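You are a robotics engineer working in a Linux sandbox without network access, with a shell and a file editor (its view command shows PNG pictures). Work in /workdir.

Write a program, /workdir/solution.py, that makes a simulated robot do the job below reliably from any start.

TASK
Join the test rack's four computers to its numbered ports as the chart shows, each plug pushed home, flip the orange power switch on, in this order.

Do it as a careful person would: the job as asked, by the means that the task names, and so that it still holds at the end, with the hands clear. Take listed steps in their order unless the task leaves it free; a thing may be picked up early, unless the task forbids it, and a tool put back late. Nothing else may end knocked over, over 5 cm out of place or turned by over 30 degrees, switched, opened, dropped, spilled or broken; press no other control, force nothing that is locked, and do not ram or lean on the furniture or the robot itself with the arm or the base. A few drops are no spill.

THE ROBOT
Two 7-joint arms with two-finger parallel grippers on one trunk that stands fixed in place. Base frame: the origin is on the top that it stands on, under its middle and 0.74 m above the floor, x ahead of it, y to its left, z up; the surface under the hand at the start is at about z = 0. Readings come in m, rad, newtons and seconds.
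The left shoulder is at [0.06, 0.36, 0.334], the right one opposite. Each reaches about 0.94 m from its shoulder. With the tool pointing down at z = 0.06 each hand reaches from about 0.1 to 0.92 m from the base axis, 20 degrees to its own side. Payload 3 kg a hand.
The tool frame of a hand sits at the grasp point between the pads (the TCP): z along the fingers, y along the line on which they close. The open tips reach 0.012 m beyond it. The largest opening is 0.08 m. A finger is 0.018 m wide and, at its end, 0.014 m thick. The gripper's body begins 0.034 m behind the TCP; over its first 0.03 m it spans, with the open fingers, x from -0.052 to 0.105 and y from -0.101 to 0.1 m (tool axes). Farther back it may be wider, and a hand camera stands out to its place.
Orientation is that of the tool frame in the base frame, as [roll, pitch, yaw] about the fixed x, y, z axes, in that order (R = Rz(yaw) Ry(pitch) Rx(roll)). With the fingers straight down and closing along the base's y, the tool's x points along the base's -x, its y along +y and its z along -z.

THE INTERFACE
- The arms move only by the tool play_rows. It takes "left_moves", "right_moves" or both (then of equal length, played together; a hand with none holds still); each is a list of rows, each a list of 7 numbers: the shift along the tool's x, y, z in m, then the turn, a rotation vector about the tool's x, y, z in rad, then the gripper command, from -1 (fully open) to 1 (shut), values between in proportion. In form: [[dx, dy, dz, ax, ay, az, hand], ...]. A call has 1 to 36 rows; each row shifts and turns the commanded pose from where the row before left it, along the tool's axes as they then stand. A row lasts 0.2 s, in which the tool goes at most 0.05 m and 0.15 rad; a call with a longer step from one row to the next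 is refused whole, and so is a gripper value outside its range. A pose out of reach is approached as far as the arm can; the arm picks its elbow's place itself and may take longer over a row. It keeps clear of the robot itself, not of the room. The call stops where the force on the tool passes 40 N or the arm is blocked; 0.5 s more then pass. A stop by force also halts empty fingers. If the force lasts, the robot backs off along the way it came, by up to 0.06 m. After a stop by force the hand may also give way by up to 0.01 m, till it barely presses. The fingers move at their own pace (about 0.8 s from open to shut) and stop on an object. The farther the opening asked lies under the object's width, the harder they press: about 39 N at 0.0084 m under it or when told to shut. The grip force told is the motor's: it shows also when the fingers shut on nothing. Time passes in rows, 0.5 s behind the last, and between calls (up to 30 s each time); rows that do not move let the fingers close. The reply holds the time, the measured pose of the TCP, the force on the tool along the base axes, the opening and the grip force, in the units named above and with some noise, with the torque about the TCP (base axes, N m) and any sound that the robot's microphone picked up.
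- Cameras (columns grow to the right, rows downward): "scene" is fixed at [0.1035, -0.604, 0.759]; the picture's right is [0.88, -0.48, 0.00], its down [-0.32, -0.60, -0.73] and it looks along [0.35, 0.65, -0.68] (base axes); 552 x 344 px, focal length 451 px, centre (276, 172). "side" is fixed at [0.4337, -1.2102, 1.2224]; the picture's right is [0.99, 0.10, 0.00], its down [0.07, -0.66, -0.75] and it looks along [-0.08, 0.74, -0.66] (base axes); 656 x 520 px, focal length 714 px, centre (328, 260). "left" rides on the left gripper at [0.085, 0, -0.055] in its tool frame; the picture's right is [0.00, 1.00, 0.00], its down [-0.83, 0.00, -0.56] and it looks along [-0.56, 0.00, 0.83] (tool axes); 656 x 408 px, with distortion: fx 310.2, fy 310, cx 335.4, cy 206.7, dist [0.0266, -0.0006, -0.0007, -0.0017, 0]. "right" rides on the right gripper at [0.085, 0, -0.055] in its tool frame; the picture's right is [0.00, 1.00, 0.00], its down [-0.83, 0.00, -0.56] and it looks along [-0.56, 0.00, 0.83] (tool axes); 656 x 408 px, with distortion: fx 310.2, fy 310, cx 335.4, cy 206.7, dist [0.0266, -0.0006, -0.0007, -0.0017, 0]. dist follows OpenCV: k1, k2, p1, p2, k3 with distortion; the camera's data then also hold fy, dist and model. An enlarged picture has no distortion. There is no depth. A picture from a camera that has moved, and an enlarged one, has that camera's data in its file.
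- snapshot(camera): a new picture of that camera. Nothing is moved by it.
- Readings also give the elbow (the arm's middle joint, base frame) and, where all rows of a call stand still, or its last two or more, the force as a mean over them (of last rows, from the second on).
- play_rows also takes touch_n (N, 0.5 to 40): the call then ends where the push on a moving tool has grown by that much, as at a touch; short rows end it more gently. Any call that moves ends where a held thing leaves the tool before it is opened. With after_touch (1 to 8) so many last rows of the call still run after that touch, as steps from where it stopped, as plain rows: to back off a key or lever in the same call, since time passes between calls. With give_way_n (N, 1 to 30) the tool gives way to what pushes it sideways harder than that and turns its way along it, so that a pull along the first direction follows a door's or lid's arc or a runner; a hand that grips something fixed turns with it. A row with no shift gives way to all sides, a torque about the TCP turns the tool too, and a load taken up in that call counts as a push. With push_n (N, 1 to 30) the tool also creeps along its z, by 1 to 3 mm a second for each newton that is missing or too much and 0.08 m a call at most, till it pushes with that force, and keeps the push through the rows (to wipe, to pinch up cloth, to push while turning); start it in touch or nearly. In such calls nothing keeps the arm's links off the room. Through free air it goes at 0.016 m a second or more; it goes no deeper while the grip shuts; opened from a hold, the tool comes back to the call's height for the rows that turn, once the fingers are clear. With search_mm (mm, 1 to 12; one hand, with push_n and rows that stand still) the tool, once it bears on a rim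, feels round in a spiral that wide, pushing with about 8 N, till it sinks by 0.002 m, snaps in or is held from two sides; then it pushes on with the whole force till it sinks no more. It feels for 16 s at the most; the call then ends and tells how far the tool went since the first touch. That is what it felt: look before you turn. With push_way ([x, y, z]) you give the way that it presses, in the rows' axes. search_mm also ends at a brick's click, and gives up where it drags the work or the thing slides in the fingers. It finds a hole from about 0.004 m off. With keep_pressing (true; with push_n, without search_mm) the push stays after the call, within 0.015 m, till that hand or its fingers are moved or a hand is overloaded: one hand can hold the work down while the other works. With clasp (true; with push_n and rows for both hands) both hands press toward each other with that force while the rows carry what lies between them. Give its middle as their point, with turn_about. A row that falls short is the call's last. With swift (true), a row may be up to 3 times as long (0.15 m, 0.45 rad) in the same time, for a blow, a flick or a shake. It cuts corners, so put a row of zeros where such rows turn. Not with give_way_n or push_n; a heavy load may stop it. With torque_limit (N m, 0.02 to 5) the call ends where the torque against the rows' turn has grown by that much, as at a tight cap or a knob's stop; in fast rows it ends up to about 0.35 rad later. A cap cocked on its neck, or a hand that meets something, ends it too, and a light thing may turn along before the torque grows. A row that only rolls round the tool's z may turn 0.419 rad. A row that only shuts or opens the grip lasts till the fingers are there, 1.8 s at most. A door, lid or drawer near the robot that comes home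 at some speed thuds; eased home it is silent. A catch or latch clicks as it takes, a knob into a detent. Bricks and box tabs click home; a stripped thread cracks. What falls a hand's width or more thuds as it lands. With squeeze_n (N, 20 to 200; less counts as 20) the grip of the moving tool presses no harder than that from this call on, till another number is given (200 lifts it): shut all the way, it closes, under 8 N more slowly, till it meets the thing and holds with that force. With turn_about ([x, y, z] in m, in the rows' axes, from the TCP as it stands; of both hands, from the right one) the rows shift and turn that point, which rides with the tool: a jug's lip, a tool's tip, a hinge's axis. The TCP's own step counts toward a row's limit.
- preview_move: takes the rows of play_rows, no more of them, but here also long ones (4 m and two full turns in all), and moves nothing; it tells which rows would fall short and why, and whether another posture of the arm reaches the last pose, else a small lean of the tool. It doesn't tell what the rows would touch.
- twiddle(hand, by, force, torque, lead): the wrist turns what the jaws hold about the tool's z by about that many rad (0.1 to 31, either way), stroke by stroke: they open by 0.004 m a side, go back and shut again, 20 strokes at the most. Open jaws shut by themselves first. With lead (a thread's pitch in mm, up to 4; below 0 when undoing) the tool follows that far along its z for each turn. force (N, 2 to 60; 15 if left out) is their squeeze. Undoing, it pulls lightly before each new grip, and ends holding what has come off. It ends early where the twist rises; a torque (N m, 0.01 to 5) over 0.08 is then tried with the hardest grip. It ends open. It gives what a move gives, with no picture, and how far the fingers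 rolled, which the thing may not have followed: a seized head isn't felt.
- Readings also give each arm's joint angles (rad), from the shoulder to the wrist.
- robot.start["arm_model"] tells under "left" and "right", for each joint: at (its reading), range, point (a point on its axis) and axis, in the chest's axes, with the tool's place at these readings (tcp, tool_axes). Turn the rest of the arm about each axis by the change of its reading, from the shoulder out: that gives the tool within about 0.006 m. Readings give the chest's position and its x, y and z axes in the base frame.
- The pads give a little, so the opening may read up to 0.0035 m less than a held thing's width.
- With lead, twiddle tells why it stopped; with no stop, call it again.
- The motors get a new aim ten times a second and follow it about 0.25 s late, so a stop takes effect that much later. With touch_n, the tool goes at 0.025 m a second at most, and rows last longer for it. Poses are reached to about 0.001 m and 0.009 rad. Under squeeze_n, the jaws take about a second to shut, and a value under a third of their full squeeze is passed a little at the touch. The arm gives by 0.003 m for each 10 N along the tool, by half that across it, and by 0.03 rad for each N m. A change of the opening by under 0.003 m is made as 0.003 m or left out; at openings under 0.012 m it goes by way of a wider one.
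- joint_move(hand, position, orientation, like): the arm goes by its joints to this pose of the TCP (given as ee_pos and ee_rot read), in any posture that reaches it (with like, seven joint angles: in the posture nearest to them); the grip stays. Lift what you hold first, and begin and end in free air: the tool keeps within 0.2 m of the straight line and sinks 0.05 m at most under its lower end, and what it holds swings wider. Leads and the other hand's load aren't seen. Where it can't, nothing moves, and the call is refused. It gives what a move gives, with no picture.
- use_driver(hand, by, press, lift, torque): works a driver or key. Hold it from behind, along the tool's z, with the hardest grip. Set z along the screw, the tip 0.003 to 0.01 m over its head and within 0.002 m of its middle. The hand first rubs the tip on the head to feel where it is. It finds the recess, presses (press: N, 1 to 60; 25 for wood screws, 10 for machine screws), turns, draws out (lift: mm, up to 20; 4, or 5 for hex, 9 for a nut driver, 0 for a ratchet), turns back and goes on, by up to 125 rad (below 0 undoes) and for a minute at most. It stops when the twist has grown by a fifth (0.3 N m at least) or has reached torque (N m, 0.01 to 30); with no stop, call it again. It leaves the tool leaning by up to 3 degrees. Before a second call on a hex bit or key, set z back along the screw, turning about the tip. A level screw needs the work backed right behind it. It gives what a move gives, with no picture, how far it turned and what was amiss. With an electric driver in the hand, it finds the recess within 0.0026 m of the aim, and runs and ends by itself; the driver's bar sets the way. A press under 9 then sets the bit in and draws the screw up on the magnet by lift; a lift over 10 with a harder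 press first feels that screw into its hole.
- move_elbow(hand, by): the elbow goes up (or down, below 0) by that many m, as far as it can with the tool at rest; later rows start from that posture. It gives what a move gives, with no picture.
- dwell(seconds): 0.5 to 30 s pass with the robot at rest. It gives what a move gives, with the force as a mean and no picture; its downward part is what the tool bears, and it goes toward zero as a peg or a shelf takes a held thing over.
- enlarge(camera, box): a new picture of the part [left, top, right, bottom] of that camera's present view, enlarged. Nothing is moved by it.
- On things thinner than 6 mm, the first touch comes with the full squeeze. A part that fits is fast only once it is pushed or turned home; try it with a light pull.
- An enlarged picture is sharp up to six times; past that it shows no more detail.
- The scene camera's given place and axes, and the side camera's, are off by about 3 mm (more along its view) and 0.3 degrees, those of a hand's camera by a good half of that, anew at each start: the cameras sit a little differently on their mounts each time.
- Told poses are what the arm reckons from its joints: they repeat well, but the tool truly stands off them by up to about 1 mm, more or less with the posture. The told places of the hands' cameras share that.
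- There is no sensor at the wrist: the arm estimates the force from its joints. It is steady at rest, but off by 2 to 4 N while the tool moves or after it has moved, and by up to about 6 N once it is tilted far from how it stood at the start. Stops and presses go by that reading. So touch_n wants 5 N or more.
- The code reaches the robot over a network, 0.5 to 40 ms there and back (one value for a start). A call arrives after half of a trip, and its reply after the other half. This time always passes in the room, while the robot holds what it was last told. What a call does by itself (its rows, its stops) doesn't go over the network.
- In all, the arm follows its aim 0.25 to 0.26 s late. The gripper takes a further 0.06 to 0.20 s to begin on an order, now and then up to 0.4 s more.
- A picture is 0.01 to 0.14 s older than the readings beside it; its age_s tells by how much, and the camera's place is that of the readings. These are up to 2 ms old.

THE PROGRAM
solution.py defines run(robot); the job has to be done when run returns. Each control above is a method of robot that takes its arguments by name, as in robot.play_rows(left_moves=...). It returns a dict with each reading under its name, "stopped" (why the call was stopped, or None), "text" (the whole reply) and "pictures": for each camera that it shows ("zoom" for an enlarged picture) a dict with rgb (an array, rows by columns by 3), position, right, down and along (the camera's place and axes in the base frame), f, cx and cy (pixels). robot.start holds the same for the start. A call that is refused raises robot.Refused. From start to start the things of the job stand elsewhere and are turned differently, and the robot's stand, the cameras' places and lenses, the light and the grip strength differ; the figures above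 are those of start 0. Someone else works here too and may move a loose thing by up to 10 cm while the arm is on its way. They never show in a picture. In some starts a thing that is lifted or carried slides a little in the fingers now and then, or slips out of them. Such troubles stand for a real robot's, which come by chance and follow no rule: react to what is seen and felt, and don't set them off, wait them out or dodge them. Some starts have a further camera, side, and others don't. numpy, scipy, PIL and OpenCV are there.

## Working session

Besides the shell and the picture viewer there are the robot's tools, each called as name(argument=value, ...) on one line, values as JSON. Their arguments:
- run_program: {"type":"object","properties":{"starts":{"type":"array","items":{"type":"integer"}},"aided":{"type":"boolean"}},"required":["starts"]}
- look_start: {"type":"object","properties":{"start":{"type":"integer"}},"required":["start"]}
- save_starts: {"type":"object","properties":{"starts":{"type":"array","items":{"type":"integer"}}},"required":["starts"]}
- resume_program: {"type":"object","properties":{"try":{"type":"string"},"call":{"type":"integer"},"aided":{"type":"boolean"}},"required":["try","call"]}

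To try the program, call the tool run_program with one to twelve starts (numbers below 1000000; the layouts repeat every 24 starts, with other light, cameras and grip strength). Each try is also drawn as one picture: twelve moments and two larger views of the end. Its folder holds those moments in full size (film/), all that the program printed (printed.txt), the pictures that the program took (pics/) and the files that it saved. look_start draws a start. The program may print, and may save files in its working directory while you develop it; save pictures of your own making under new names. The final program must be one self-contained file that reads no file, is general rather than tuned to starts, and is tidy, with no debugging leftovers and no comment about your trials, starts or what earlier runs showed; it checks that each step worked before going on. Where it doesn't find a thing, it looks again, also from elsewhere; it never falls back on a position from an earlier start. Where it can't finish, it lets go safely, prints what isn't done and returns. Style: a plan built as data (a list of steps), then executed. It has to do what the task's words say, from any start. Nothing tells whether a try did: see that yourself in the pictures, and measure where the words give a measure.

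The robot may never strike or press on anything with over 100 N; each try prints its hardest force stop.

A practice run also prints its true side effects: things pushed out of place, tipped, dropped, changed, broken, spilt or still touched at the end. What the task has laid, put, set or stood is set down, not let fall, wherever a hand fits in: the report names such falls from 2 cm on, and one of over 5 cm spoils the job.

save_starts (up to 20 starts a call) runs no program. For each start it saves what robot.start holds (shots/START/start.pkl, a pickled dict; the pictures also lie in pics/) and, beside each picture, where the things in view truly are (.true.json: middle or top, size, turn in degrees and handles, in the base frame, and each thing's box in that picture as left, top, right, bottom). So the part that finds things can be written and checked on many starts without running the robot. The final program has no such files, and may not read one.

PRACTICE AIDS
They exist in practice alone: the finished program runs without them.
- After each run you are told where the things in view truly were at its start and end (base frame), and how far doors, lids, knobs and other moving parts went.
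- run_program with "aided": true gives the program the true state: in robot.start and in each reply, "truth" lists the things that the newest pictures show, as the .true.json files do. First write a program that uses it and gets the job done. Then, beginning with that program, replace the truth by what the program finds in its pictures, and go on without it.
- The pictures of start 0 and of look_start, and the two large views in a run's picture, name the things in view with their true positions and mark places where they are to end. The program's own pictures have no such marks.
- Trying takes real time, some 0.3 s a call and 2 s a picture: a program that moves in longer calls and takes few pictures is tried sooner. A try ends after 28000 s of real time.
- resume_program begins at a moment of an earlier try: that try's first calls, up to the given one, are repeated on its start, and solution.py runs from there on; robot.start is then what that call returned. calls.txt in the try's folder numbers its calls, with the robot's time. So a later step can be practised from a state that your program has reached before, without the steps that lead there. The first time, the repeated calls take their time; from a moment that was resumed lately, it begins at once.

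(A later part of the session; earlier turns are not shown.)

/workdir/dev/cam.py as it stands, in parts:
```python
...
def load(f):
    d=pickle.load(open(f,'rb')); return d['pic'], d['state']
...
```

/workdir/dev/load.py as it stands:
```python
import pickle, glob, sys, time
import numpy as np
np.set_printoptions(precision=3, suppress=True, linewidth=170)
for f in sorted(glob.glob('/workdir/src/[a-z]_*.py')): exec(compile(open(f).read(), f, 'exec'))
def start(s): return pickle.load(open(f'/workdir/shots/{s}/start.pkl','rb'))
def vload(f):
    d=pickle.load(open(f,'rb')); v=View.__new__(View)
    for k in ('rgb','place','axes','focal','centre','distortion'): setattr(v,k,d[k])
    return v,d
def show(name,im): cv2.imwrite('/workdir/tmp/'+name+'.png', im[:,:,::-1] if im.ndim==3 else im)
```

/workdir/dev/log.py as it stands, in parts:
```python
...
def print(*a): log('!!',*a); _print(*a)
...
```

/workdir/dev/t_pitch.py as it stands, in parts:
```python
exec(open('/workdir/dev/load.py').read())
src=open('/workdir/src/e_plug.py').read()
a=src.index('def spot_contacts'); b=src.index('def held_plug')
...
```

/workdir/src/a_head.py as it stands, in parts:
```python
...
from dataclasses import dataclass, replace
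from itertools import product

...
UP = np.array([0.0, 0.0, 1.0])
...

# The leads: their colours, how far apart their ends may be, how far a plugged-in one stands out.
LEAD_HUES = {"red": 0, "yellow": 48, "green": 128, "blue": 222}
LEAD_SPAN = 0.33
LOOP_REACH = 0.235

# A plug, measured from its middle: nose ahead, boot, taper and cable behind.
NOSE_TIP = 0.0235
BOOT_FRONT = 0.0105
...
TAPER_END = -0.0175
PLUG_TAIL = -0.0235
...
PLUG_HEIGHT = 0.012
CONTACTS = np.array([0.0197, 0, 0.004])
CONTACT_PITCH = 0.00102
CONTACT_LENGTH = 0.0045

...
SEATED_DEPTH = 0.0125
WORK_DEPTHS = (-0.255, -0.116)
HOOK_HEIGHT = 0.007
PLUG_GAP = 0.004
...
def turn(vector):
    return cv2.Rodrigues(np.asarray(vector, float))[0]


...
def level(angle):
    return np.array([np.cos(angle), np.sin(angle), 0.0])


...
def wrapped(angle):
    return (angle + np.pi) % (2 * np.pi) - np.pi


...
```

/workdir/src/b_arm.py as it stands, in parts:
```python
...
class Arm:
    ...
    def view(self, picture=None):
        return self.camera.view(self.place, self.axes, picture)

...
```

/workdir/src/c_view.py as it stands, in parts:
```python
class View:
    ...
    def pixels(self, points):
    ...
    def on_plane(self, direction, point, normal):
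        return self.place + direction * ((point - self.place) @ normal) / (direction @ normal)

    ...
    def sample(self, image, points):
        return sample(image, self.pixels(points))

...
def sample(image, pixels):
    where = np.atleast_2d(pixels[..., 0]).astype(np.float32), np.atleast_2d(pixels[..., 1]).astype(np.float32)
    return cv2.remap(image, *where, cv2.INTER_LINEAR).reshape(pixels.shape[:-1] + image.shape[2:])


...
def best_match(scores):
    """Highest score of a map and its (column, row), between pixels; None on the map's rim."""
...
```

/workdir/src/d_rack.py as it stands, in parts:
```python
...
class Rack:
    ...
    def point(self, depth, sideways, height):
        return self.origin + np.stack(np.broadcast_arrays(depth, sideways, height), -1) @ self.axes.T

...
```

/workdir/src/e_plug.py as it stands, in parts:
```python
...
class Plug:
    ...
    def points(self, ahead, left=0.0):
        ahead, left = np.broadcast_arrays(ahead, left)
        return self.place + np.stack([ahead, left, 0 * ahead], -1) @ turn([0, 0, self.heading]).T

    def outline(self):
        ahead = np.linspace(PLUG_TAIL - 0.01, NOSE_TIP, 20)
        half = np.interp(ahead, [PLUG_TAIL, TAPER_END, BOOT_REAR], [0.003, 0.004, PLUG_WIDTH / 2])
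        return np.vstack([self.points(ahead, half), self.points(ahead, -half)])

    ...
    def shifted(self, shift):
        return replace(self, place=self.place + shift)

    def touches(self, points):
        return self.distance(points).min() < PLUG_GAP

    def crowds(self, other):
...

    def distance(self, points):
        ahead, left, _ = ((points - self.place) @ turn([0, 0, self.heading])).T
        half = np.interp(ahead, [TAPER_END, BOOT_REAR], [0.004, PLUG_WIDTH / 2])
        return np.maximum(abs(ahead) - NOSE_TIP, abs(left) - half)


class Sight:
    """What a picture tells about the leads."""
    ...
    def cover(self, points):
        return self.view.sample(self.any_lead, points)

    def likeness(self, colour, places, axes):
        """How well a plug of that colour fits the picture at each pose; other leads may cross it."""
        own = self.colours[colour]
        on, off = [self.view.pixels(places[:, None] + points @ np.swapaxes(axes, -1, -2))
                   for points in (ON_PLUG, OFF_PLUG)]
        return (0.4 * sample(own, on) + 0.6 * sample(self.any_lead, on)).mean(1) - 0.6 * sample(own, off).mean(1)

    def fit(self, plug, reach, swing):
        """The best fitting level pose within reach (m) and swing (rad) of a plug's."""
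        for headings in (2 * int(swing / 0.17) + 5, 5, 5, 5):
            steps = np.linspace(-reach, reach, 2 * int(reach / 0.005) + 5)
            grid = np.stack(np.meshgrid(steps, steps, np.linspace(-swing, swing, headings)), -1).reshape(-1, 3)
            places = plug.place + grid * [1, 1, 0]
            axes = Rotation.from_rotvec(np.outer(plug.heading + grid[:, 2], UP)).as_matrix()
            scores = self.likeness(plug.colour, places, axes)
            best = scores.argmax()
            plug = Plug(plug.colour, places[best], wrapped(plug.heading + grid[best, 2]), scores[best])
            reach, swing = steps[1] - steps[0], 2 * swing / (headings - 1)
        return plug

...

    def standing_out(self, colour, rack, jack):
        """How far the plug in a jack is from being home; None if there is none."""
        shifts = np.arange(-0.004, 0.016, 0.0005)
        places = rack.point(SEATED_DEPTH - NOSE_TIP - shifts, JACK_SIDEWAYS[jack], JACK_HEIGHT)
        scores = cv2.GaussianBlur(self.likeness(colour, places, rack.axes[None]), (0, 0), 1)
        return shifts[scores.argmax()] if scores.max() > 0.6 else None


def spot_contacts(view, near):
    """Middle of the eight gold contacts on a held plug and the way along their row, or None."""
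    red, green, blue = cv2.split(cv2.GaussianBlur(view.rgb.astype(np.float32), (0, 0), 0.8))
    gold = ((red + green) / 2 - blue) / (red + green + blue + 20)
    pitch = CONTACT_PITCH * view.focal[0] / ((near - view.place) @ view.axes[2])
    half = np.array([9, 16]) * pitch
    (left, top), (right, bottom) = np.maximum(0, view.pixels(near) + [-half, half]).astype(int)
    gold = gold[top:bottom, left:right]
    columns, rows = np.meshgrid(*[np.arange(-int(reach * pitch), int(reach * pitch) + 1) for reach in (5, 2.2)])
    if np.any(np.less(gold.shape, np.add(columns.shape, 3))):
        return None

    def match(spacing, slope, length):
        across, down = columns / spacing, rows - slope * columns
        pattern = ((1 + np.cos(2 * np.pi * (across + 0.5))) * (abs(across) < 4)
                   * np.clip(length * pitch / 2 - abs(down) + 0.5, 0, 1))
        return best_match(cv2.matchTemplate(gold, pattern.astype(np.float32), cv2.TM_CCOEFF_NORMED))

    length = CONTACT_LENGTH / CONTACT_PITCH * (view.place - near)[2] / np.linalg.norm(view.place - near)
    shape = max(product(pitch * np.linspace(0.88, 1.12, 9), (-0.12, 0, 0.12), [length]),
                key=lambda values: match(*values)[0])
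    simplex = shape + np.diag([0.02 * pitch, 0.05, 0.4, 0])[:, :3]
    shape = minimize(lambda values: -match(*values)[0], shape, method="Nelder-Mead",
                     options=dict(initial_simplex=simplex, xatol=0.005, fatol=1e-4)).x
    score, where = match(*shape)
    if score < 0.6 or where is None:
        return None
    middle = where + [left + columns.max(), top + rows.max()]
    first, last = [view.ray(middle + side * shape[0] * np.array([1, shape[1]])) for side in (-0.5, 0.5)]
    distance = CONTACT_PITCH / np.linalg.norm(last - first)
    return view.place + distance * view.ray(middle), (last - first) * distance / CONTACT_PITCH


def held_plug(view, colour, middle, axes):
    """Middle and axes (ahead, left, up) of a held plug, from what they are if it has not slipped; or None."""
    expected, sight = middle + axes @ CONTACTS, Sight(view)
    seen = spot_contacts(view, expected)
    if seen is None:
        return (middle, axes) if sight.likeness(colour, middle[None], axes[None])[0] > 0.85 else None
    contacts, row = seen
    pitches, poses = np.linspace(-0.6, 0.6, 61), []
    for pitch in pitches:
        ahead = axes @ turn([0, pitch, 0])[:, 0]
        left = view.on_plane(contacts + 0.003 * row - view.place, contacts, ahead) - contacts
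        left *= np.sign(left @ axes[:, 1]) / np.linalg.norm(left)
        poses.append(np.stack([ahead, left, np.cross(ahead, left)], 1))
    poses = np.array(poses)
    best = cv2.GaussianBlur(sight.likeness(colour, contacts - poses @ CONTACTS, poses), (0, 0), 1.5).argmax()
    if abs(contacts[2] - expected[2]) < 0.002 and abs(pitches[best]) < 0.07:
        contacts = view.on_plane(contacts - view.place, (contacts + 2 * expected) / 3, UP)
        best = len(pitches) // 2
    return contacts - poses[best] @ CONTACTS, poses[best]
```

```bash
cd /workdir && cat > dev/t_pitch2.py <<'EOF'
exec(open('/workdir/dev/load.py').read())
src=open('/workdir/src/e_plug.py').read()
a=src.index('def spot_contacts'); b=src.index('def held_plug')
exec(src[a:b].replace("    middle = where +","    globals()['DBG']=(shape,score,pitch,where + [left + columns.max(), top + rows.max()])\n    middle = where +"))
R=[]
for f in sys.argv[1:]:
    v,d=vload(f)
    T=[t for t in d['truth'] if 'plug' in t['name'] and np.linalg.norm(np.array(t['centre'])-d['tcp'])<0.03]
    if not T: continue
    t=T[0]; col=t['name'].split()[0]; mid=np.array(t['centre']); tp=np.radians(t['tilt']-90)
    exp=np.r_[mid[:2],0.048]+CONTACTS
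    s=spot_contacts(v,exp)
    rev=d['tool'][0,0]>0; tilt=np.arcsin(d['tool'][0,2])
    if s is None or (tilt>.4 and not rev): continue
    c,row=s; shape,score,p,m=DBG
    red, green, blue = cv2.split(cv2.GaussianBlur(v.rgb.astype(np.float32), (0, 0), 0.8))
    Ls=[]
    for img in (((red + green) / 2 - blue) / (red + green + blue + 20), blue, red-blue):
        cols,rows=np.meshgrid(np.arange(-4,4,0.125)*shape[0],np.arange(-3.2*p,3.2*p,0.1))
        st=abs(np.diff(sample(img,m+np.stack([cols,rows+shape[1]*cols],-1)),axis=1)@(np.exp(2j*np.pi*cols[0,1:]/shape[0])))
        Ls.append(0.1*np.sum(st>st.max()/2))
    ray=(c-v.place); dist=np.linalg.norm(ray); ray/=dist
    ah=np.array([np.cos(tp),0,np.sin(tp)]); up=np.array([-np.sin(tp),0,np.cos(tp)])
    A=[abs(np.diff(v.pixels(c+np.outer([-.5,.5],1e-3*w))[:,1])[0]) for w in (ah,up)]
    R.append((f[5:24],col[0],rev,tilt,tp,A,Ls))
A=np.array([r[5] for r in R]); 
for k in range(3):
    L=np.array([r[6][k] for r in R]); x=least_squares(lambda x:A@x-L,[4,.2],loss='soft_l1',f_scale=.2).x; print(k,x,np.std(A@x-L),np.median(abs(A@x-L)))
    for i,r in enumerate(R): r[6].append((A@x-L)[i])
for r in R: print(r[0],r[1],'REV' if r[2] else '   ','%.2f %.3f'%(r[3],r[4]),np.round(r[6],2))
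EOF
python dev/t_pitch2.py runs/017_*/v*_plug_in.pkl runs/014_*/v*_seat.pkl
```

```text
0 [4.243 0.006] 0.5972633729655228 0.3417316615772634
1 [4.406 0.033] 1.0072966342150815 0.1705083861373815
2 [4.261 0.112] 0.319666838805371 0.27090339326954194
017_start0/v016_plu y REV 0.05 0.087 [25.8  26.6  26.6  -0.38 -0.06 -0.49]
017_start14/v017_pl y REV 0.05 0.000 [26.2  27.1  27.   -0.37 -0.12 -0.45]
017_start14/v020_pl b     0.05 0.000 [12.5  13.5  13.6   0.11 -0.23 -0.28]
017_start14/v023_pl g     0.05 0.000 [13.1  14.2  14.2   0.43  0.02  0.05]
017_start14/v026_pl r REV 0.25 0.000 [30.3  31.1  30.6  -0.72 -0.28 -0.49]
017_start14/v031_pl y REV 0.05 0.070 [23.6  25.3  25.1   0.47 -0.14 -0.27]
017_start14/v034_pl b     0.05 0.000 [13.8  14.3  14.3  -0.34 -0.15 -0.12]
017_start14/v037_pl g     0.05 0.017 [14.1  14.7  14.8  -0.21 -0.11 -0.19]
017_start14/v040_pl r REV 0.05 0.000 [25.9  27.1  26.9  -0.18 -0.24 -0.47]
017_start4/v035_plu y REV 0.05 0.052 [24.2  25.6  25.2   0.46  0.17  0.19]
014_start0/v017_sea b     0.25 0.035 [ 9.5   9.2   9.4  -0.44  0.36  0.29]
014_start0/v020_sea b     0.05 0.000 [13.6  14.   14.   -0.22  0.05  0.05]
014_start0/v023_sea y REV 0.25 0.035 [27.3  28.2  27.8  -0.28 -0.04 -0.27]
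014_start0/v026_sea y REV 0.05 0.524 [10.9  10.   10.   -1.82 -0.37 -0.09]
014_start0/v029_sea y REV 0.05 0.035 [23.2  24.5  24.4   0.45  0.2  -0.08]
014_start0/v032_sea y REV 0.05 0.052 [23.6  24.8  24.5   0.15  0.01 -0.07]
014_start0/v035_sea y REV 0.04 0.000 [24.2  25.4  25.2   0.05 -0.08 -0.3 ]
014_start14/v022_se y REV 0.05 0.000 [26.7  27.5  27.6  -0.5  -0.14 -0.69]
014_start14/v040_se b     0.05 0.000 [13.6  16.   14.4  -0.04 -1.75 -0.13]
014_start14/v044_se b     0.05 0.000 [14.1  14.4  14.5  -0.63 -0.24 -0.3 ]
014_start14/v073_se g     0.05 0.000 [13.9  15.   14.5  -0.26 -0.66 -0.13]
014_start14/v076_se g     0.05 0.000 [13.4  14.1  14.   -0.01 -0.03  0.12]
014_start2/v016_sea b     0.05 0.017 [12.3  13.5  13.1   0.92  0.39  0.81]
014_start2/v019_sea b     0.05 0.000 [12.1  12.7  13.    0.79  0.85  0.58]
014_start2/v022_sea b     0.05 0.000 [12.1  12.8  13.    0.73  0.68  0.52]
014_start2/v025_sea b     0.05 0.000 [12.5  13.7  13.4   0.29 -0.26  0.08]
014_start2/v028_sea b     0.05 0.000 [12.2  13.1  13.1   0.55  0.3   0.34]
014_start2/v031_sea b     0.05 0.000 [12.3  13.2  12.9   0.41  0.16  0.49]
014_start2/v034_sea y REV 0.05 0.000 [23.6  24.9  24.4   0.46  0.23  0.33]
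014_start2/v037_sea y REV 0.05 0.000 [23.6  25.   24.5   0.56  0.23  0.33]
014_start2/v040_sea y REV 0.05 0.000 [23.9  24.7  24.8   0.32  0.6   0.1 ]
014_start2/v085_sea g     0.05 0.000 [12.4  13.5  13.4   0.33 -0.12  0.02]
014_start2/v088_sea g     0.05 0.000 [12.8  13.6  13.2   0.07 -0.07  0.37]
014_start2/v091_sea g     0.05 0.087 [16.2  14.   16.1  -1.04  1.91 -0.23]
014_start2/v094_sea g     0.05 0.070 [16.3  21.   15.8  -1.52 -5.49 -0.31]
014_start2/v097_sea g     0.05 0.087 [16.8  13.5  16.1  -1.7   2.34 -0.29]
014_start2/v100_sea g     0.05 0.000 [13.   13.2  13.3  -0.32  0.13  0.07]
014_start2/v103_sea r REV 0.25 0.000 [27.4  28.5  27.8   0.06  0.12  0.17]
014_start2/v106_sea r REV 0.25 0.000 [27.3  28.6  27.7   0.06 -0.08  0.18]
014_start2/v109_sea r REV 0.25 0.000 [27.5  28.6  27.8  -0.11 -0.06  0.1 ]
014_start2/v112_sea r REV 0.25 0.000 [27.4  28.5  27.6  -0.    0.05  0.31]
014_start2/v115_sea r REV 0.25 0.000 [27.2  28.3  27.6   0.12  0.17  0.23]
014_start2/v118_sea r REV 0.25 0.000 [27.4  28.6  27.8  -0.07 -0.12  0.04]
014_start2/v121_sea r REV 0.25 0.000 [27.3  28.4  27.6  -0.17 -0.12  0.05]
014_start2/v124_sea r REV 0.05 0.000 [23.3  24.5  24.2   0.56  0.43  0.34]
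```

```bash
cd /workdir && python - <<'EOF'
def sub(p,a,b,new,incl=False):
    s=open(p).read(); i=s.index(a); j=s.index(b,i) if b else len(s)
    open(p,'w').write(s[:i]+new+s[j:])
def rep(p,a,b):
    s=open(p).read(); assert a in s,(p,a); open(p,'w').write(s.replace(a,b))
H='src/a_head.py'; E='src/e_plug.py'; F='src/f_room.py'; G='src/g_job.py'
rep(H,"from itertools import product","from itertools import combinations, product")
rep(H,"CONTACT_LENGTH = 0.0045","CONTACT_LENGTH = 0.0043")
rep(H,"LOOP_REACH = 0.235\n","LOOP_REACH = 0.235\nSWING_RADIUS = 0.17\n")
rep(H,"# The leads: their colours, how far apart their ends may be, how far a plugged-in one stands out.",
      "# The leads: their colours, how far apart their ends may be, how far a plugged-in one stands out,\n# and the arc on which a plug swings when it is pushed sideways.")
rep(H,"WORK_DEPTHS = (-0.255, -0.116)","WORK_DEPTHS = (-0.255, -0.115)")
rep(E,'''    def touches(self, points):
        return self.distance(points).min() < PLUG_GAP
''','''    def pushed(self, shift):
        """The plug after a push; one from the side swings it at the end of its cable."""
        sideways = shift @ level(self.heading + np.pi / 2)
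        if abs(sideways) < 0.6 * np.linalg.norm(shift):
            return self.shifted(shift)
        heading = self.heading + shift @ shift / sideways / SWING_RADIUS
        return replace(self, place=self.points(-SWING_RADIUS) + SWING_RADIUS * level(heading), heading=heading)

    def touches(self, points, cable=0.0):
        """Whether the plug, or so much of its cable, is at any of these points."""
        return self.distance(points, cable).min() < PLUG_GAP
''')
rep(E,'''    def distance(self, points):''','''    def distance(self, points, cable=0.0):''')
rep(E,"np.maximum(abs(ahead) - NOSE_TIP, abs(left) - half)","np.maximum(np.maximum(ahead - NOSE_TIP, PLUG_TAIL - cable - ahead), abs(left) - half)")
rep(E,'''    def outline(self):
        ahead = np.linspace(PLUG_TAIL - 0.01, NOSE_TIP, 20)''','''    def outline(self, cable=0.01):
        ahead = np.arange(NOSE_TIP, PLUG_TAIL - cable, -0.004)''')
rep(E,'''    def distance(self''','''    def overlaps(self, other):
        return np.mean(self.distance(other.points(np.linspace(TAPER_END, BOOT_FRONT, 10))) < 0.002) > 0.25

    def distance(self''')
sub(E,"    def fit(self, plug","    def standing_out",'''    def fit(self, plug):
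        """The best fitting level pose near a plug's."""
        grid = np.stack(np.meshgrid(*[np.linspace(-1, 1, 5)] * 3), -1).reshape(-1, 3)
        for reach in (0.003, 0.0015, 0.0007):
            places, headings = plug.place + reach * grid * [1, 1, 0], plug.heading + 50 * reach * grid[:, 2]
            scores = self.likeness(plug.colour, places, Rotation.from_rotvec(np.outer(headings, UP)).as_matrix())
            best = scores.argmax()
            plug = Plug(plug.colour, places[best], wrapped(headings[best]), scores[best])
        return plug

    def guesses(self, colour, places):
        """Distinct poses at these places that a plug of that colour may have."""
        headings, found = np.linspace(-np.pi, np.pi, 36, endpoint=False), []
        scores = np.array([self.likeness(colour, places, turn(heading * UP)[None]) for heading in headings])
        while len(found) < 10 and scores.max() > 0.5:
            row, column = np.unravel_index(scores.argmax(), scores.shape)
            found.append(self.fit(Plug(colour, places[column], headings[row])))
            scores[np.outer(abs(wrapped(headings - headings[row])) < 0.8,
                            np.linalg.norm(places - places[column], axis=1) < 0.009)] = 0
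        return found

    def plugs(self, rack, seated):
        """The loose plugs on the table in front of the rack; seated maps jacks to colours."""
        table = rack.point(np.arange(-0.38, 0, 0.001)[:, None], np.arange(-0.3, 0.3, 0.001), PLUG_HEIGHT / 2)
        thickness = cv2.distanceTransform((self.cover(table) > 0.4).astype(np.uint8), cv2.DIST_L2, 5)
        table, thick, found = table[::3, ::3], thickness[::3, ::3] > 3.5, []
        for colour, own in self.colours.items():
            places = table[thick & (self.view.sample(own, table) > 0.3)]
            jacks = [jack for jack in seated if seated[jack] == colour]
            for jack in jacks:
                boot = rack.jack(jack) - 0.018 * rack.inward
                places = places[np.linalg.norm(self.view.on_plane(boot - self.view.place, table[0, 0], UP) - places,
                                               axis=1) > 0.022]
            guesses = self.guesses(colour, places) if len(places) else []
            groups = [group for count in range(3 - len(jacks)) for group in combinations(guesses, count)
                      if not any(first.overlaps(second) for first, second in combinations(group, 2))]
            found += max(groups, key=lambda group: sum(plug.score - 0.62 for plug in group))
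        return found

''')
sub(E,"def spot_contacts",None,'''def spot_contacts(view, near):
    """Middle of a held plug's eight gold contacts, the way along their row and their length in pixels; or None."""
    red, _, blue = cv2.split(cv2.GaussianBlur(view.rgb.astype(np.float32), (0, 0), 0.8))
    pitch = CONTACT_PITCH * view.focal[0] / ((near - view.place) @ view.axes[2])
    stripes = np.gradient(red - blue, axis=1)
    half = np.array([9, 16]) * pitch
    (left, top), (right, bottom) = np.maximum(0, view.pixels(near) + [-half, half]).astype(int)
    window = np.clip(stripes[top:bottom, left:right], -12, 12)
    columns, rows = np.meshgrid(*[np.arange(-int(reach * pitch), int(reach * pitch) + 1) for reach in (5, 2.2)])
    if np.any(np.less(window.shape, np.add(columns.shape, 3))):
        return None
    length = abs(np.diff(view.pixels([near, near + CONTACT_LENGTH * level(0)])[:, 1]))

    def match(spacing, slope):
        across, down = columns / spacing, rows - slope * columns
        pattern = np.sin(2 * np.pi * across) * (abs(across) < 4) * np.clip(length / 2 - abs(down) + 0.5, 0, 1)
        return best_match(cv2.matchTemplate(window, pattern.astype(np.float32), cv2.TM_CCOEFF_NORMED))

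    shape = max(product(pitch * np.linspace(0.88, 1.12, 9), (-0.12, 0, 0.12)), key=lambda values: match(*values)[0])
    simplex = shape + np.diag([0.02 * pitch, 0.05, 0])[:, :2]
    spacing, slope = minimize(lambda values: -match(*values)[0], shape, method="Nelder-Mead",
                              options=dict(initial_simplex=simplex, xatol=0.005, fatol=1e-4)).x
    score, where = match(spacing, slope)
    if score < 0.6 or where is None:
        return None
    middle = where + [left + columns.max(), top + rows.max()]
    across, down = np.meshgrid(np.arange(-4, 4, 0.125) * spacing, np.arange(-4.5 * pitch, 4.5 * pitch, 0.1))
    patch = sample(stripes, middle + np.stack([across, down + slope * across], -1))
    strength = abs(patch @ np.exp(2j * np.pi * across[0] / spacing))
    striped = down[strength > strength.max() / 2, 0]
    middle[1] += striped.mean()
    first, last = [view.ray(middle + side * spacing * np.array([1, slope])) for side in (-0.5, 0.5)]
    distance = CONTACT_PITCH / np.linalg.norm(last - first)
    return view.place + distance * view.ray(middle), (last - first) * distance / CONTACT_PITCH, 0.1 * len(striped)


def held_plug(view, colour, middle, axes):
    """Middle and axes (ahead, left, up) of a held plug, from what they are if it has not slipped; or None."""
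    sight, seen = Sight(view), spot_contacts(view, middle + axes @ CONTACTS)
    if seen is None:
        return (middle, axes) if sight.likeness(colour, middle[None], axes[None])[0] > 0.85 else None
    (contacts, row, length), poses = seen, []
    for pitch in np.linspace(-0.6, 0.6, 121):
        ahead = axes @ turn([0, pitch, 0])[:, 0]
        left = view.on_plane(contacts + 0.003 * row - view.place, contacts, ahead) - contacts
        left *= np.sign(left @ axes[:, 1]) / np.linalg.norm(left)
        poses.append(np.stack([ahead, left, np.cross(ahead, left)], 1))
    poses = np.array(poses)
    lengths = np.ptp([view.pixels(contacts + end * CONTACT_LENGTH * poses[:, :, 0])[:, 1] for end in (-0.5, 0.5)], 0)
    axes = poses[np.argmax(sight.likeness(colour, contacts - poses @ CONTACTS, poses) - 0.05 * abs(lengths - length))]
    expected = middle + axes @ CONTACTS
    if abs(contacts[2] - expected[2]) < 0.002:
        contacts = view.on_plane(contacts - view.place, (contacts + expected) / 2, UP)
    return contacts - axes @ CONTACTS, axes
''')
EOF
cat > dev/t_pitch.py <<'EOF'
exec(open('/workdir/dev/load.py').read())
src=open('/workdir/src/e_plug.py').read()
a=src.index('def spot_contacts'); b=src.index('def held_plug')
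exec(src[a:b].replace("    if score < 0.6","    globals()['DBG']=score\n    if score < 0.6"))
for f in sys.argv[1:]:
    v,d=vload(f)
    T=[t for t in d['truth'] if 'plug' in t['name'] and np.linalg.norm(np.array(t['centre'])-d['tcp'])<0.03]
    if not T: continue
    t=T[0]; col=t['name'].split()[0]; mid=np.array(t['centre']); tp=np.radians(t['tilt']-90)
    rev=d['tool'][0,0]>0; tilt=np.arcsin(d['tool'][0,2])
    h=held_plug(v,col,np.r_[mid[:2],0.048],np.eye(3))
    print(f[5:24],col[0],'REV' if rev else '   ','t%.2f'%tilt,'sc %.2f'%DBG,'true %.3f'%tp,*(['none'] if h is None else ['est %.3f'%h[1][2,0],'roll %.3f'%h[1][2,1],((h[0]-mid)*1e3).round(1)]))
EOF
python dev/t_pitch.py runs/017_*/v*_plug_in.pkl runs/014_*/v*_seat.pkl;  python dev/t_det.py runs/017_start4/v0{11,12,20,21,25,36,40,45}_loose_plugs.pkl runs/017_start0/v0{17,18}*.pkl runs/014_start0/v0{06,21}_loose_plugs.pkl runs/014_start14/v0{24,32,52}_loose_plugs.pkl runs/017_start4/v0{10,18,34,42}_take.pkl | cut -c1-220
```

```text
017_start0/v016_plu y REV t0.05 sc 0.94 true 0.087 est 0.090 roll -0.015 [-1.1 -0.8  0.7]
017_start14/v017_pl y REV t0.05 sc 0.96 true 0.000 est -0.030 roll -0.024 [-0.1  0.5  0.6]
017_start14/v020_pl b     t0.05 sc 0.91 true 0.000 est 0.030 roll 0.001 [-1.2  0.2 -0. ]
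017_start14/v023_pl g     t0.05 sc 0.93 true 0.000 est 0.020 roll -0.023 [-1.1  0.4  0.1]
017_start14/v026_pl r REV t0.25 sc 0.93 true 0.000 est 0.010 roll -0.009 [-0.4  0.2  0.5]
017_start14/v031_pl y REV t0.05 sc 0.94 true 0.070 est 0.060 roll -0.025 [-0.3  0.2  0.1]
017_start14/v034_pl b     t0.05 sc 0.91 true 0.000 est 0.020 roll -0.024 [-0.6 -0.1  0. ]
017_start14/v037_pl g     t0.05 sc 0.95 true 0.017 est 0.040 roll -0.028 [-0.8 -0.1  0.2]
017_start14/v040_pl r REV t0.05 sc 0.98 true 0.000 est -0.020 roll 0.004 [0.3 0.4 0.6]
017_start4/v035_plu y REV t0.05 sc 0.95 true 0.052 est 0.060 roll -0.029 [-0.1 -0.1  0.1]
014_start0/v017_sea b     t0.25 sc 0.89 true 0.035 est -0.020 roll 0.053 [-0.5  0.8  0.6]
014_start0/v020_sea b     t0.05 sc 0.92 true 0.000 est 0.010 roll -0.035 [-1.4  0.1  0.4]
014_start0/v023_sea y REV t0.25 sc 0.96 true 0.035 est 0.130 roll 0.016 [ 0.4  1.  -0.7]
014_start0/v026_sea y REV t0.05 sc 0.67 true 0.524 est 0.471 roll 0.010 [-0.5  0.6  1.2]
014_start0/v029_sea y REV t0.05 sc 0.95 true 0.035 est 0.040 roll 0.045 [-0.2  0.6 -0.3]
014_start0/v032_sea y REV t0.05 sc 0.95 true 0.052 est 0.050 roll 0.010 [-0.5  0.2 -0.3]
014_start0/v035_sea y REV t0.04 sc 0.95 true 0.000 est 0.020 roll -0.012 [ 0.1 -0.1  0.2]
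014_start0/v043_sea y     t0.45 sc 0.30 true 0.000 none
014_start14/v022_se y REV t0.05 sc 0.97 true 0.000 est 0.030 roll 0.034 [ 0.7  0.1 -0.1]
014_start14/v040_se b     t0.05 sc 0.95 true 0.000 est 0.020 roll 0.072 [-2.  -0.2  0.7]
014_start14/v044_se b     t0.05 sc 0.85 true 0.000 est 0.030 roll -0.029 [-1.  -0.1 -0. ]
014_start14/v073_se g     t0.05 sc 0.85 true 0.000 est 0.030 roll -0.033 [-1.1 -0.1 -0.1]
014_start14/v076_se g     t0.05 sc 0.89 true 0.000 est 0.010 roll -0.024 [-0.2  0.7  0.2]
014_start2/v016_sea b     t0.05 sc 0.86 true 0.017 est 0.010 roll -0.013 [ 0.1  0.2 -0.1]
014_start2/v019_sea b     t0.05 sc 0.88 true 0.000 est 0.000 roll -0.010 [ 0.3  0.2 -0.1]
014_start2/v022_sea b     t0.05 sc 0.92 true 0.000 est 0.000 roll -0.008 [-0.   1.   0.6]
014_start2/v025_sea b     t0.05 sc 0.87 true 0.000 est 0.010 roll -0.016 [-1.3  0.4  0.5]
014_start2/v028_sea b     t0.05 sc 0.91 true 0.000 est 0.010 roll -0.018 [-0.5  0.1  0.8]
014_start2/v031_sea b     t0.05 sc 0.87 true 0.000 est -0.010 roll -0.013 [-0.5 -0.1  0.8]
014_start2/v034_sea y REV t0.05 sc 0.97 true 0.000 est 0.000 roll -0.004 [1.2 0.2 0.3]
014_start2/v037_sea y REV t0.05 sc 0.94 true 0.000 est 0.010 roll 0.022 [1.4 0.1 0.3]
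014_start2/v040_sea y REV t0.05 sc 0.91 true 0.000 est 0.000 roll -0.010 [ 0.4 -0.4  0.6]
014_start2/v043_sea y     t0.25 sc 0.88 true 0.000 est 0.020 roll 0.011 [-0.5  0.1  0.6]
014_start2/v046_sea y     t0.25 sc 0.78 true -0.017 est -0.020 roll 0.015 [ 0.  -0.1  0.7]
014_start2/v049_sea y     t0.25 sc 0.88 true -0.017 est -0.020 roll -0.007 [-2.9 -0.   1. ]
014_start2/v052_sea y     t0.45 sc 0.23 true -0.017 none
014_start2/v055_sea y     t0.45 sc 0.24 true 0.000 none
014_start2/v058_sea y     t0.45 sc 0.30 true 0.000 none
014_start2/v061_sea y     t0.45 sc 0.27 true -0.017 none
014_start2/v064_sea y     t0.45 sc 0.27 true 0.000 none
014_start2/v067_sea y     t0.45 sc 0.25 true 0.000 none
014_start2/v070_sea y     t0.45 sc 0.26 true 0.000 none
014_start2/v073_sea y     t0.45 sc 0.25 true 0.000 none
014_start2/v076_sea y     t0.45 sc 0.22 true 0.000 none
014_start2/v079_sea y     t0.45 sc 0.23 true 0.017 none
014_start2/v082_sea g     t0.05 sc 0.90 true -0.070 est -0.070 roll -0.014 [-0.6  0.2  0.9]
014_start2/v085_sea g     t0.05 sc 0.86 true 0.000 est 0.020 roll -0.009 [ 0.2  0.4 -0.1]
014_start2/v088_sea g     t0.05 sc 0.84 true 0.000 est 0.000 roll -0.013 [-1.2  0.3  0.4]
014_start2/v091_sea g     t0.05 sc 0.81 true 0.087 est 0.120 roll 0.060 [-1.6  0.2  0.2]
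014_start2/v094_sea g     t0.05 sc 0.82 true 0.070 est 0.100 roll -0.040 [-1.9 -0.   0.6]
014_start2/v097_sea g     t0.05 sc 0.83 true 0.087 est 0.120 roll 0.020 [-1.5  1.   0.3]
014_start2/v100_sea g     t0.05 sc 0.85 true 0.000 est 0.020 roll -0.014 [-0.9  0.   0.4]
014_start2/v103_sea r REV t0.25 sc 0.95 true 0.000 est 0.080 roll 0.007 [ 0.9 -0.5  0.1]
014_start2/v106_sea r REV t0.25 sc 0.96 true 0.000 est 0.100 roll 0.008 [ 1.4 -0.2 -1. ]
014_start2/v109_sea r REV t0.25 sc 0.94 true 0.000 est 0.070 roll 0.009 [ 1.2 -0.5 -0. ]
014_start2/v112_sea r REV t0.25 sc 0.93 true 0.000 est 0.080 roll 0.017 [0.9 0.1 0. ]
014_start2/v115_sea r REV t0.25 sc 0.89 true 0.000 est 0.080 roll 0.014 [ 1.3  0.1 -0.2]
014_start2/v118_sea r REV t0.25 sc 0.93 true 0.000 est 0.090 roll 0.008 [ 1.5 -0.2 -0.1]
014_start2/v121_sea r REV t0.25 sc 0.96 true 0.000 est 0.080 roll 0.014 [ 1.5 -0.3 -0.3]
014_start2/v124_sea r REV t0.05 sc 0.96 true 0.000 est 0.000 roll 0.013 [ 0.1 -0.6  0.6]
start4 v011 r0.2/-0/0.95 r0.3/-0/0.96 y0.1/-1/0.97 y0.6/-2/0.94 g0.8/0/0.92 g1.2/-1/0.92 b1.0/-2/0.94 b1.2/-0/0.93  0.2s
start4 v012 r0.5/-0/0.94 r0.3/-0/0.94 y0.1/-1/0.95 y0.3/-1/0.96 g0.8/0/0.94 g1.0/0/0.93 b0.5/-1/0.94 b1.1/-0/0.94  0.2s
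start4 v020 r0.9/-0/0.92 r0.4/-2/0.93 y0.5/-1/0.96 y0.7/-1/0.95 g0.9/-0/0.91 g0.5/-0/0.92 b1.1/-1/0.94 b1.7/-0/0.93  0.2s
start4 v021 r1.6/-0/0.92 r0.4/-2/0.93 y0.5/-1/0.97 y1.2/-1/0.95 g1.5/-1/0.94 g1.1/1/0.95 b1.0/-2/0.94 b1.4/-0/0.94  0.1s
start4 v025 r0.9/1/0.92 r0.7/-1/0.93 y0.5/-1/0.96 y0.4/-1/0.95 g1.1/0/0.91 g0.6/0/0.92 b1.0/-1/0.94 b1.7/-0/0.93  0.1s
start4 v036 r1.4/0/0.93 r0.8/0/0.93 y0.4/-2/0.97 g1.2/0/0.92 g1.1/1/0.92 b1.0/-2/0.94 b2.2/1/0.92  0.1s
start4 v040 r1.6/1/0.93 r0.8/1/0.93 y0.3/0/0.94 g1.2/-1/0.89 g0.9/2/0.91 b1.4/-1/0.93 b2.7/1/0.89  0.1s
start4 v045 r1.0/1/0.93 r0.5/0/0.93 y0.4/0/0.94 g0.7/-1/0.89 g0.5/0/0.91 b1.0/-1/0.93 b0.6/2/0.88  0.1s
start0 v017 r1.6/-0/0.96 r1.0/1/0.97 y1.0/-1/0.91 g1.8/0/0.95 g1.2/0/0.95 b1.6/-1/0.97 b1.6/0/0.96  0.1s
start0 v018 MISS r[197. 140.   6.] r1.7/6/0.82 y2.5/-0/0.86 g1.5/-1/0.99 g1.5/-1/0.99 b1.8/-1/0.94 b1.3/-1/0.96  0.2s
start0 v006 r0.6/1/0.96 r0.3/1/0.96 y0.5/-0/0.97 y1.5/-1/0.97 g1.6/1/0.94 g1.6/0/0.94 b1.5/1/0.97 b1.7/1/0.97  0.2s
start0 v021 r1.5/-0/0.95 r0.5/0/0.95 y0.7/-0/0.90 y0.6/1/0.94 g2.2/1/0.95 g3.2/1/0.78  0.1s
start14 v024 r1.3/-1/0.97 r1.1/-1/0.97 y5.3/1/0.95 y10.1/-146/0.81 g0.9/-1/0.96 g1.0/0/0.96 b1.5/-1/0.98 b0.6/-0/0.98  0.2s
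start14 v032 r1.2/-1/0.97 r0.6/-1/0.97 y6.1/4/0.95 y1.2/-6/0.94 g0.6/-1/0.96 g1.0/0/0.96 b1.1/-1/0.98 b0.7/1/0.98  0.2s
start14 v052 MISS r[112. 111.   6.] r2.2/42/0.96 y4.3/3/0.95 y0.2/-6/0.95 g1.0/-1/0.96 g1.3/0/0.96  0.1s
start4 v010 MISS r[217. 134.   6.] r9.6/50/0.63 MISS y[335. 141.   6.] MISS y[379. 136.   6.] g0.5/-1/0.99 g0.3/-0/1.00 b1.1/-1/0.78 MISS b[292.   5.   6.]  0.1s
start4 v018 r0.2/-0/0.99 r0.3/1/0.98 y0.6/-1/0.96 y11.9/-162/0.80 MISS g[ 198. -102.    6.] MISS g[297. -86.   6.] MISS b[277.   7.   6.] b4.0/12/0.71  0.1s
start4 v034 r0.8/-1/0.94 r0.8/-4/0.95 y0.5/-1/0.97 y0.4/-1/0.98 MISS g[ 198. -102.    6.] MISS g[297. -86.   6.] MISS b[277.   7.   6.] MISS b[292.   6.   6.]  0.1s
start4 v042 r0.7/0/0.85 r0.5/1/0.88 MISS y[266. 175.   6.] MISS g[ 198. -102.    6.] MISS g[297. -86.   6.] b0.3/-1/0.95 b0.5/-1/0.95  0.1s
```

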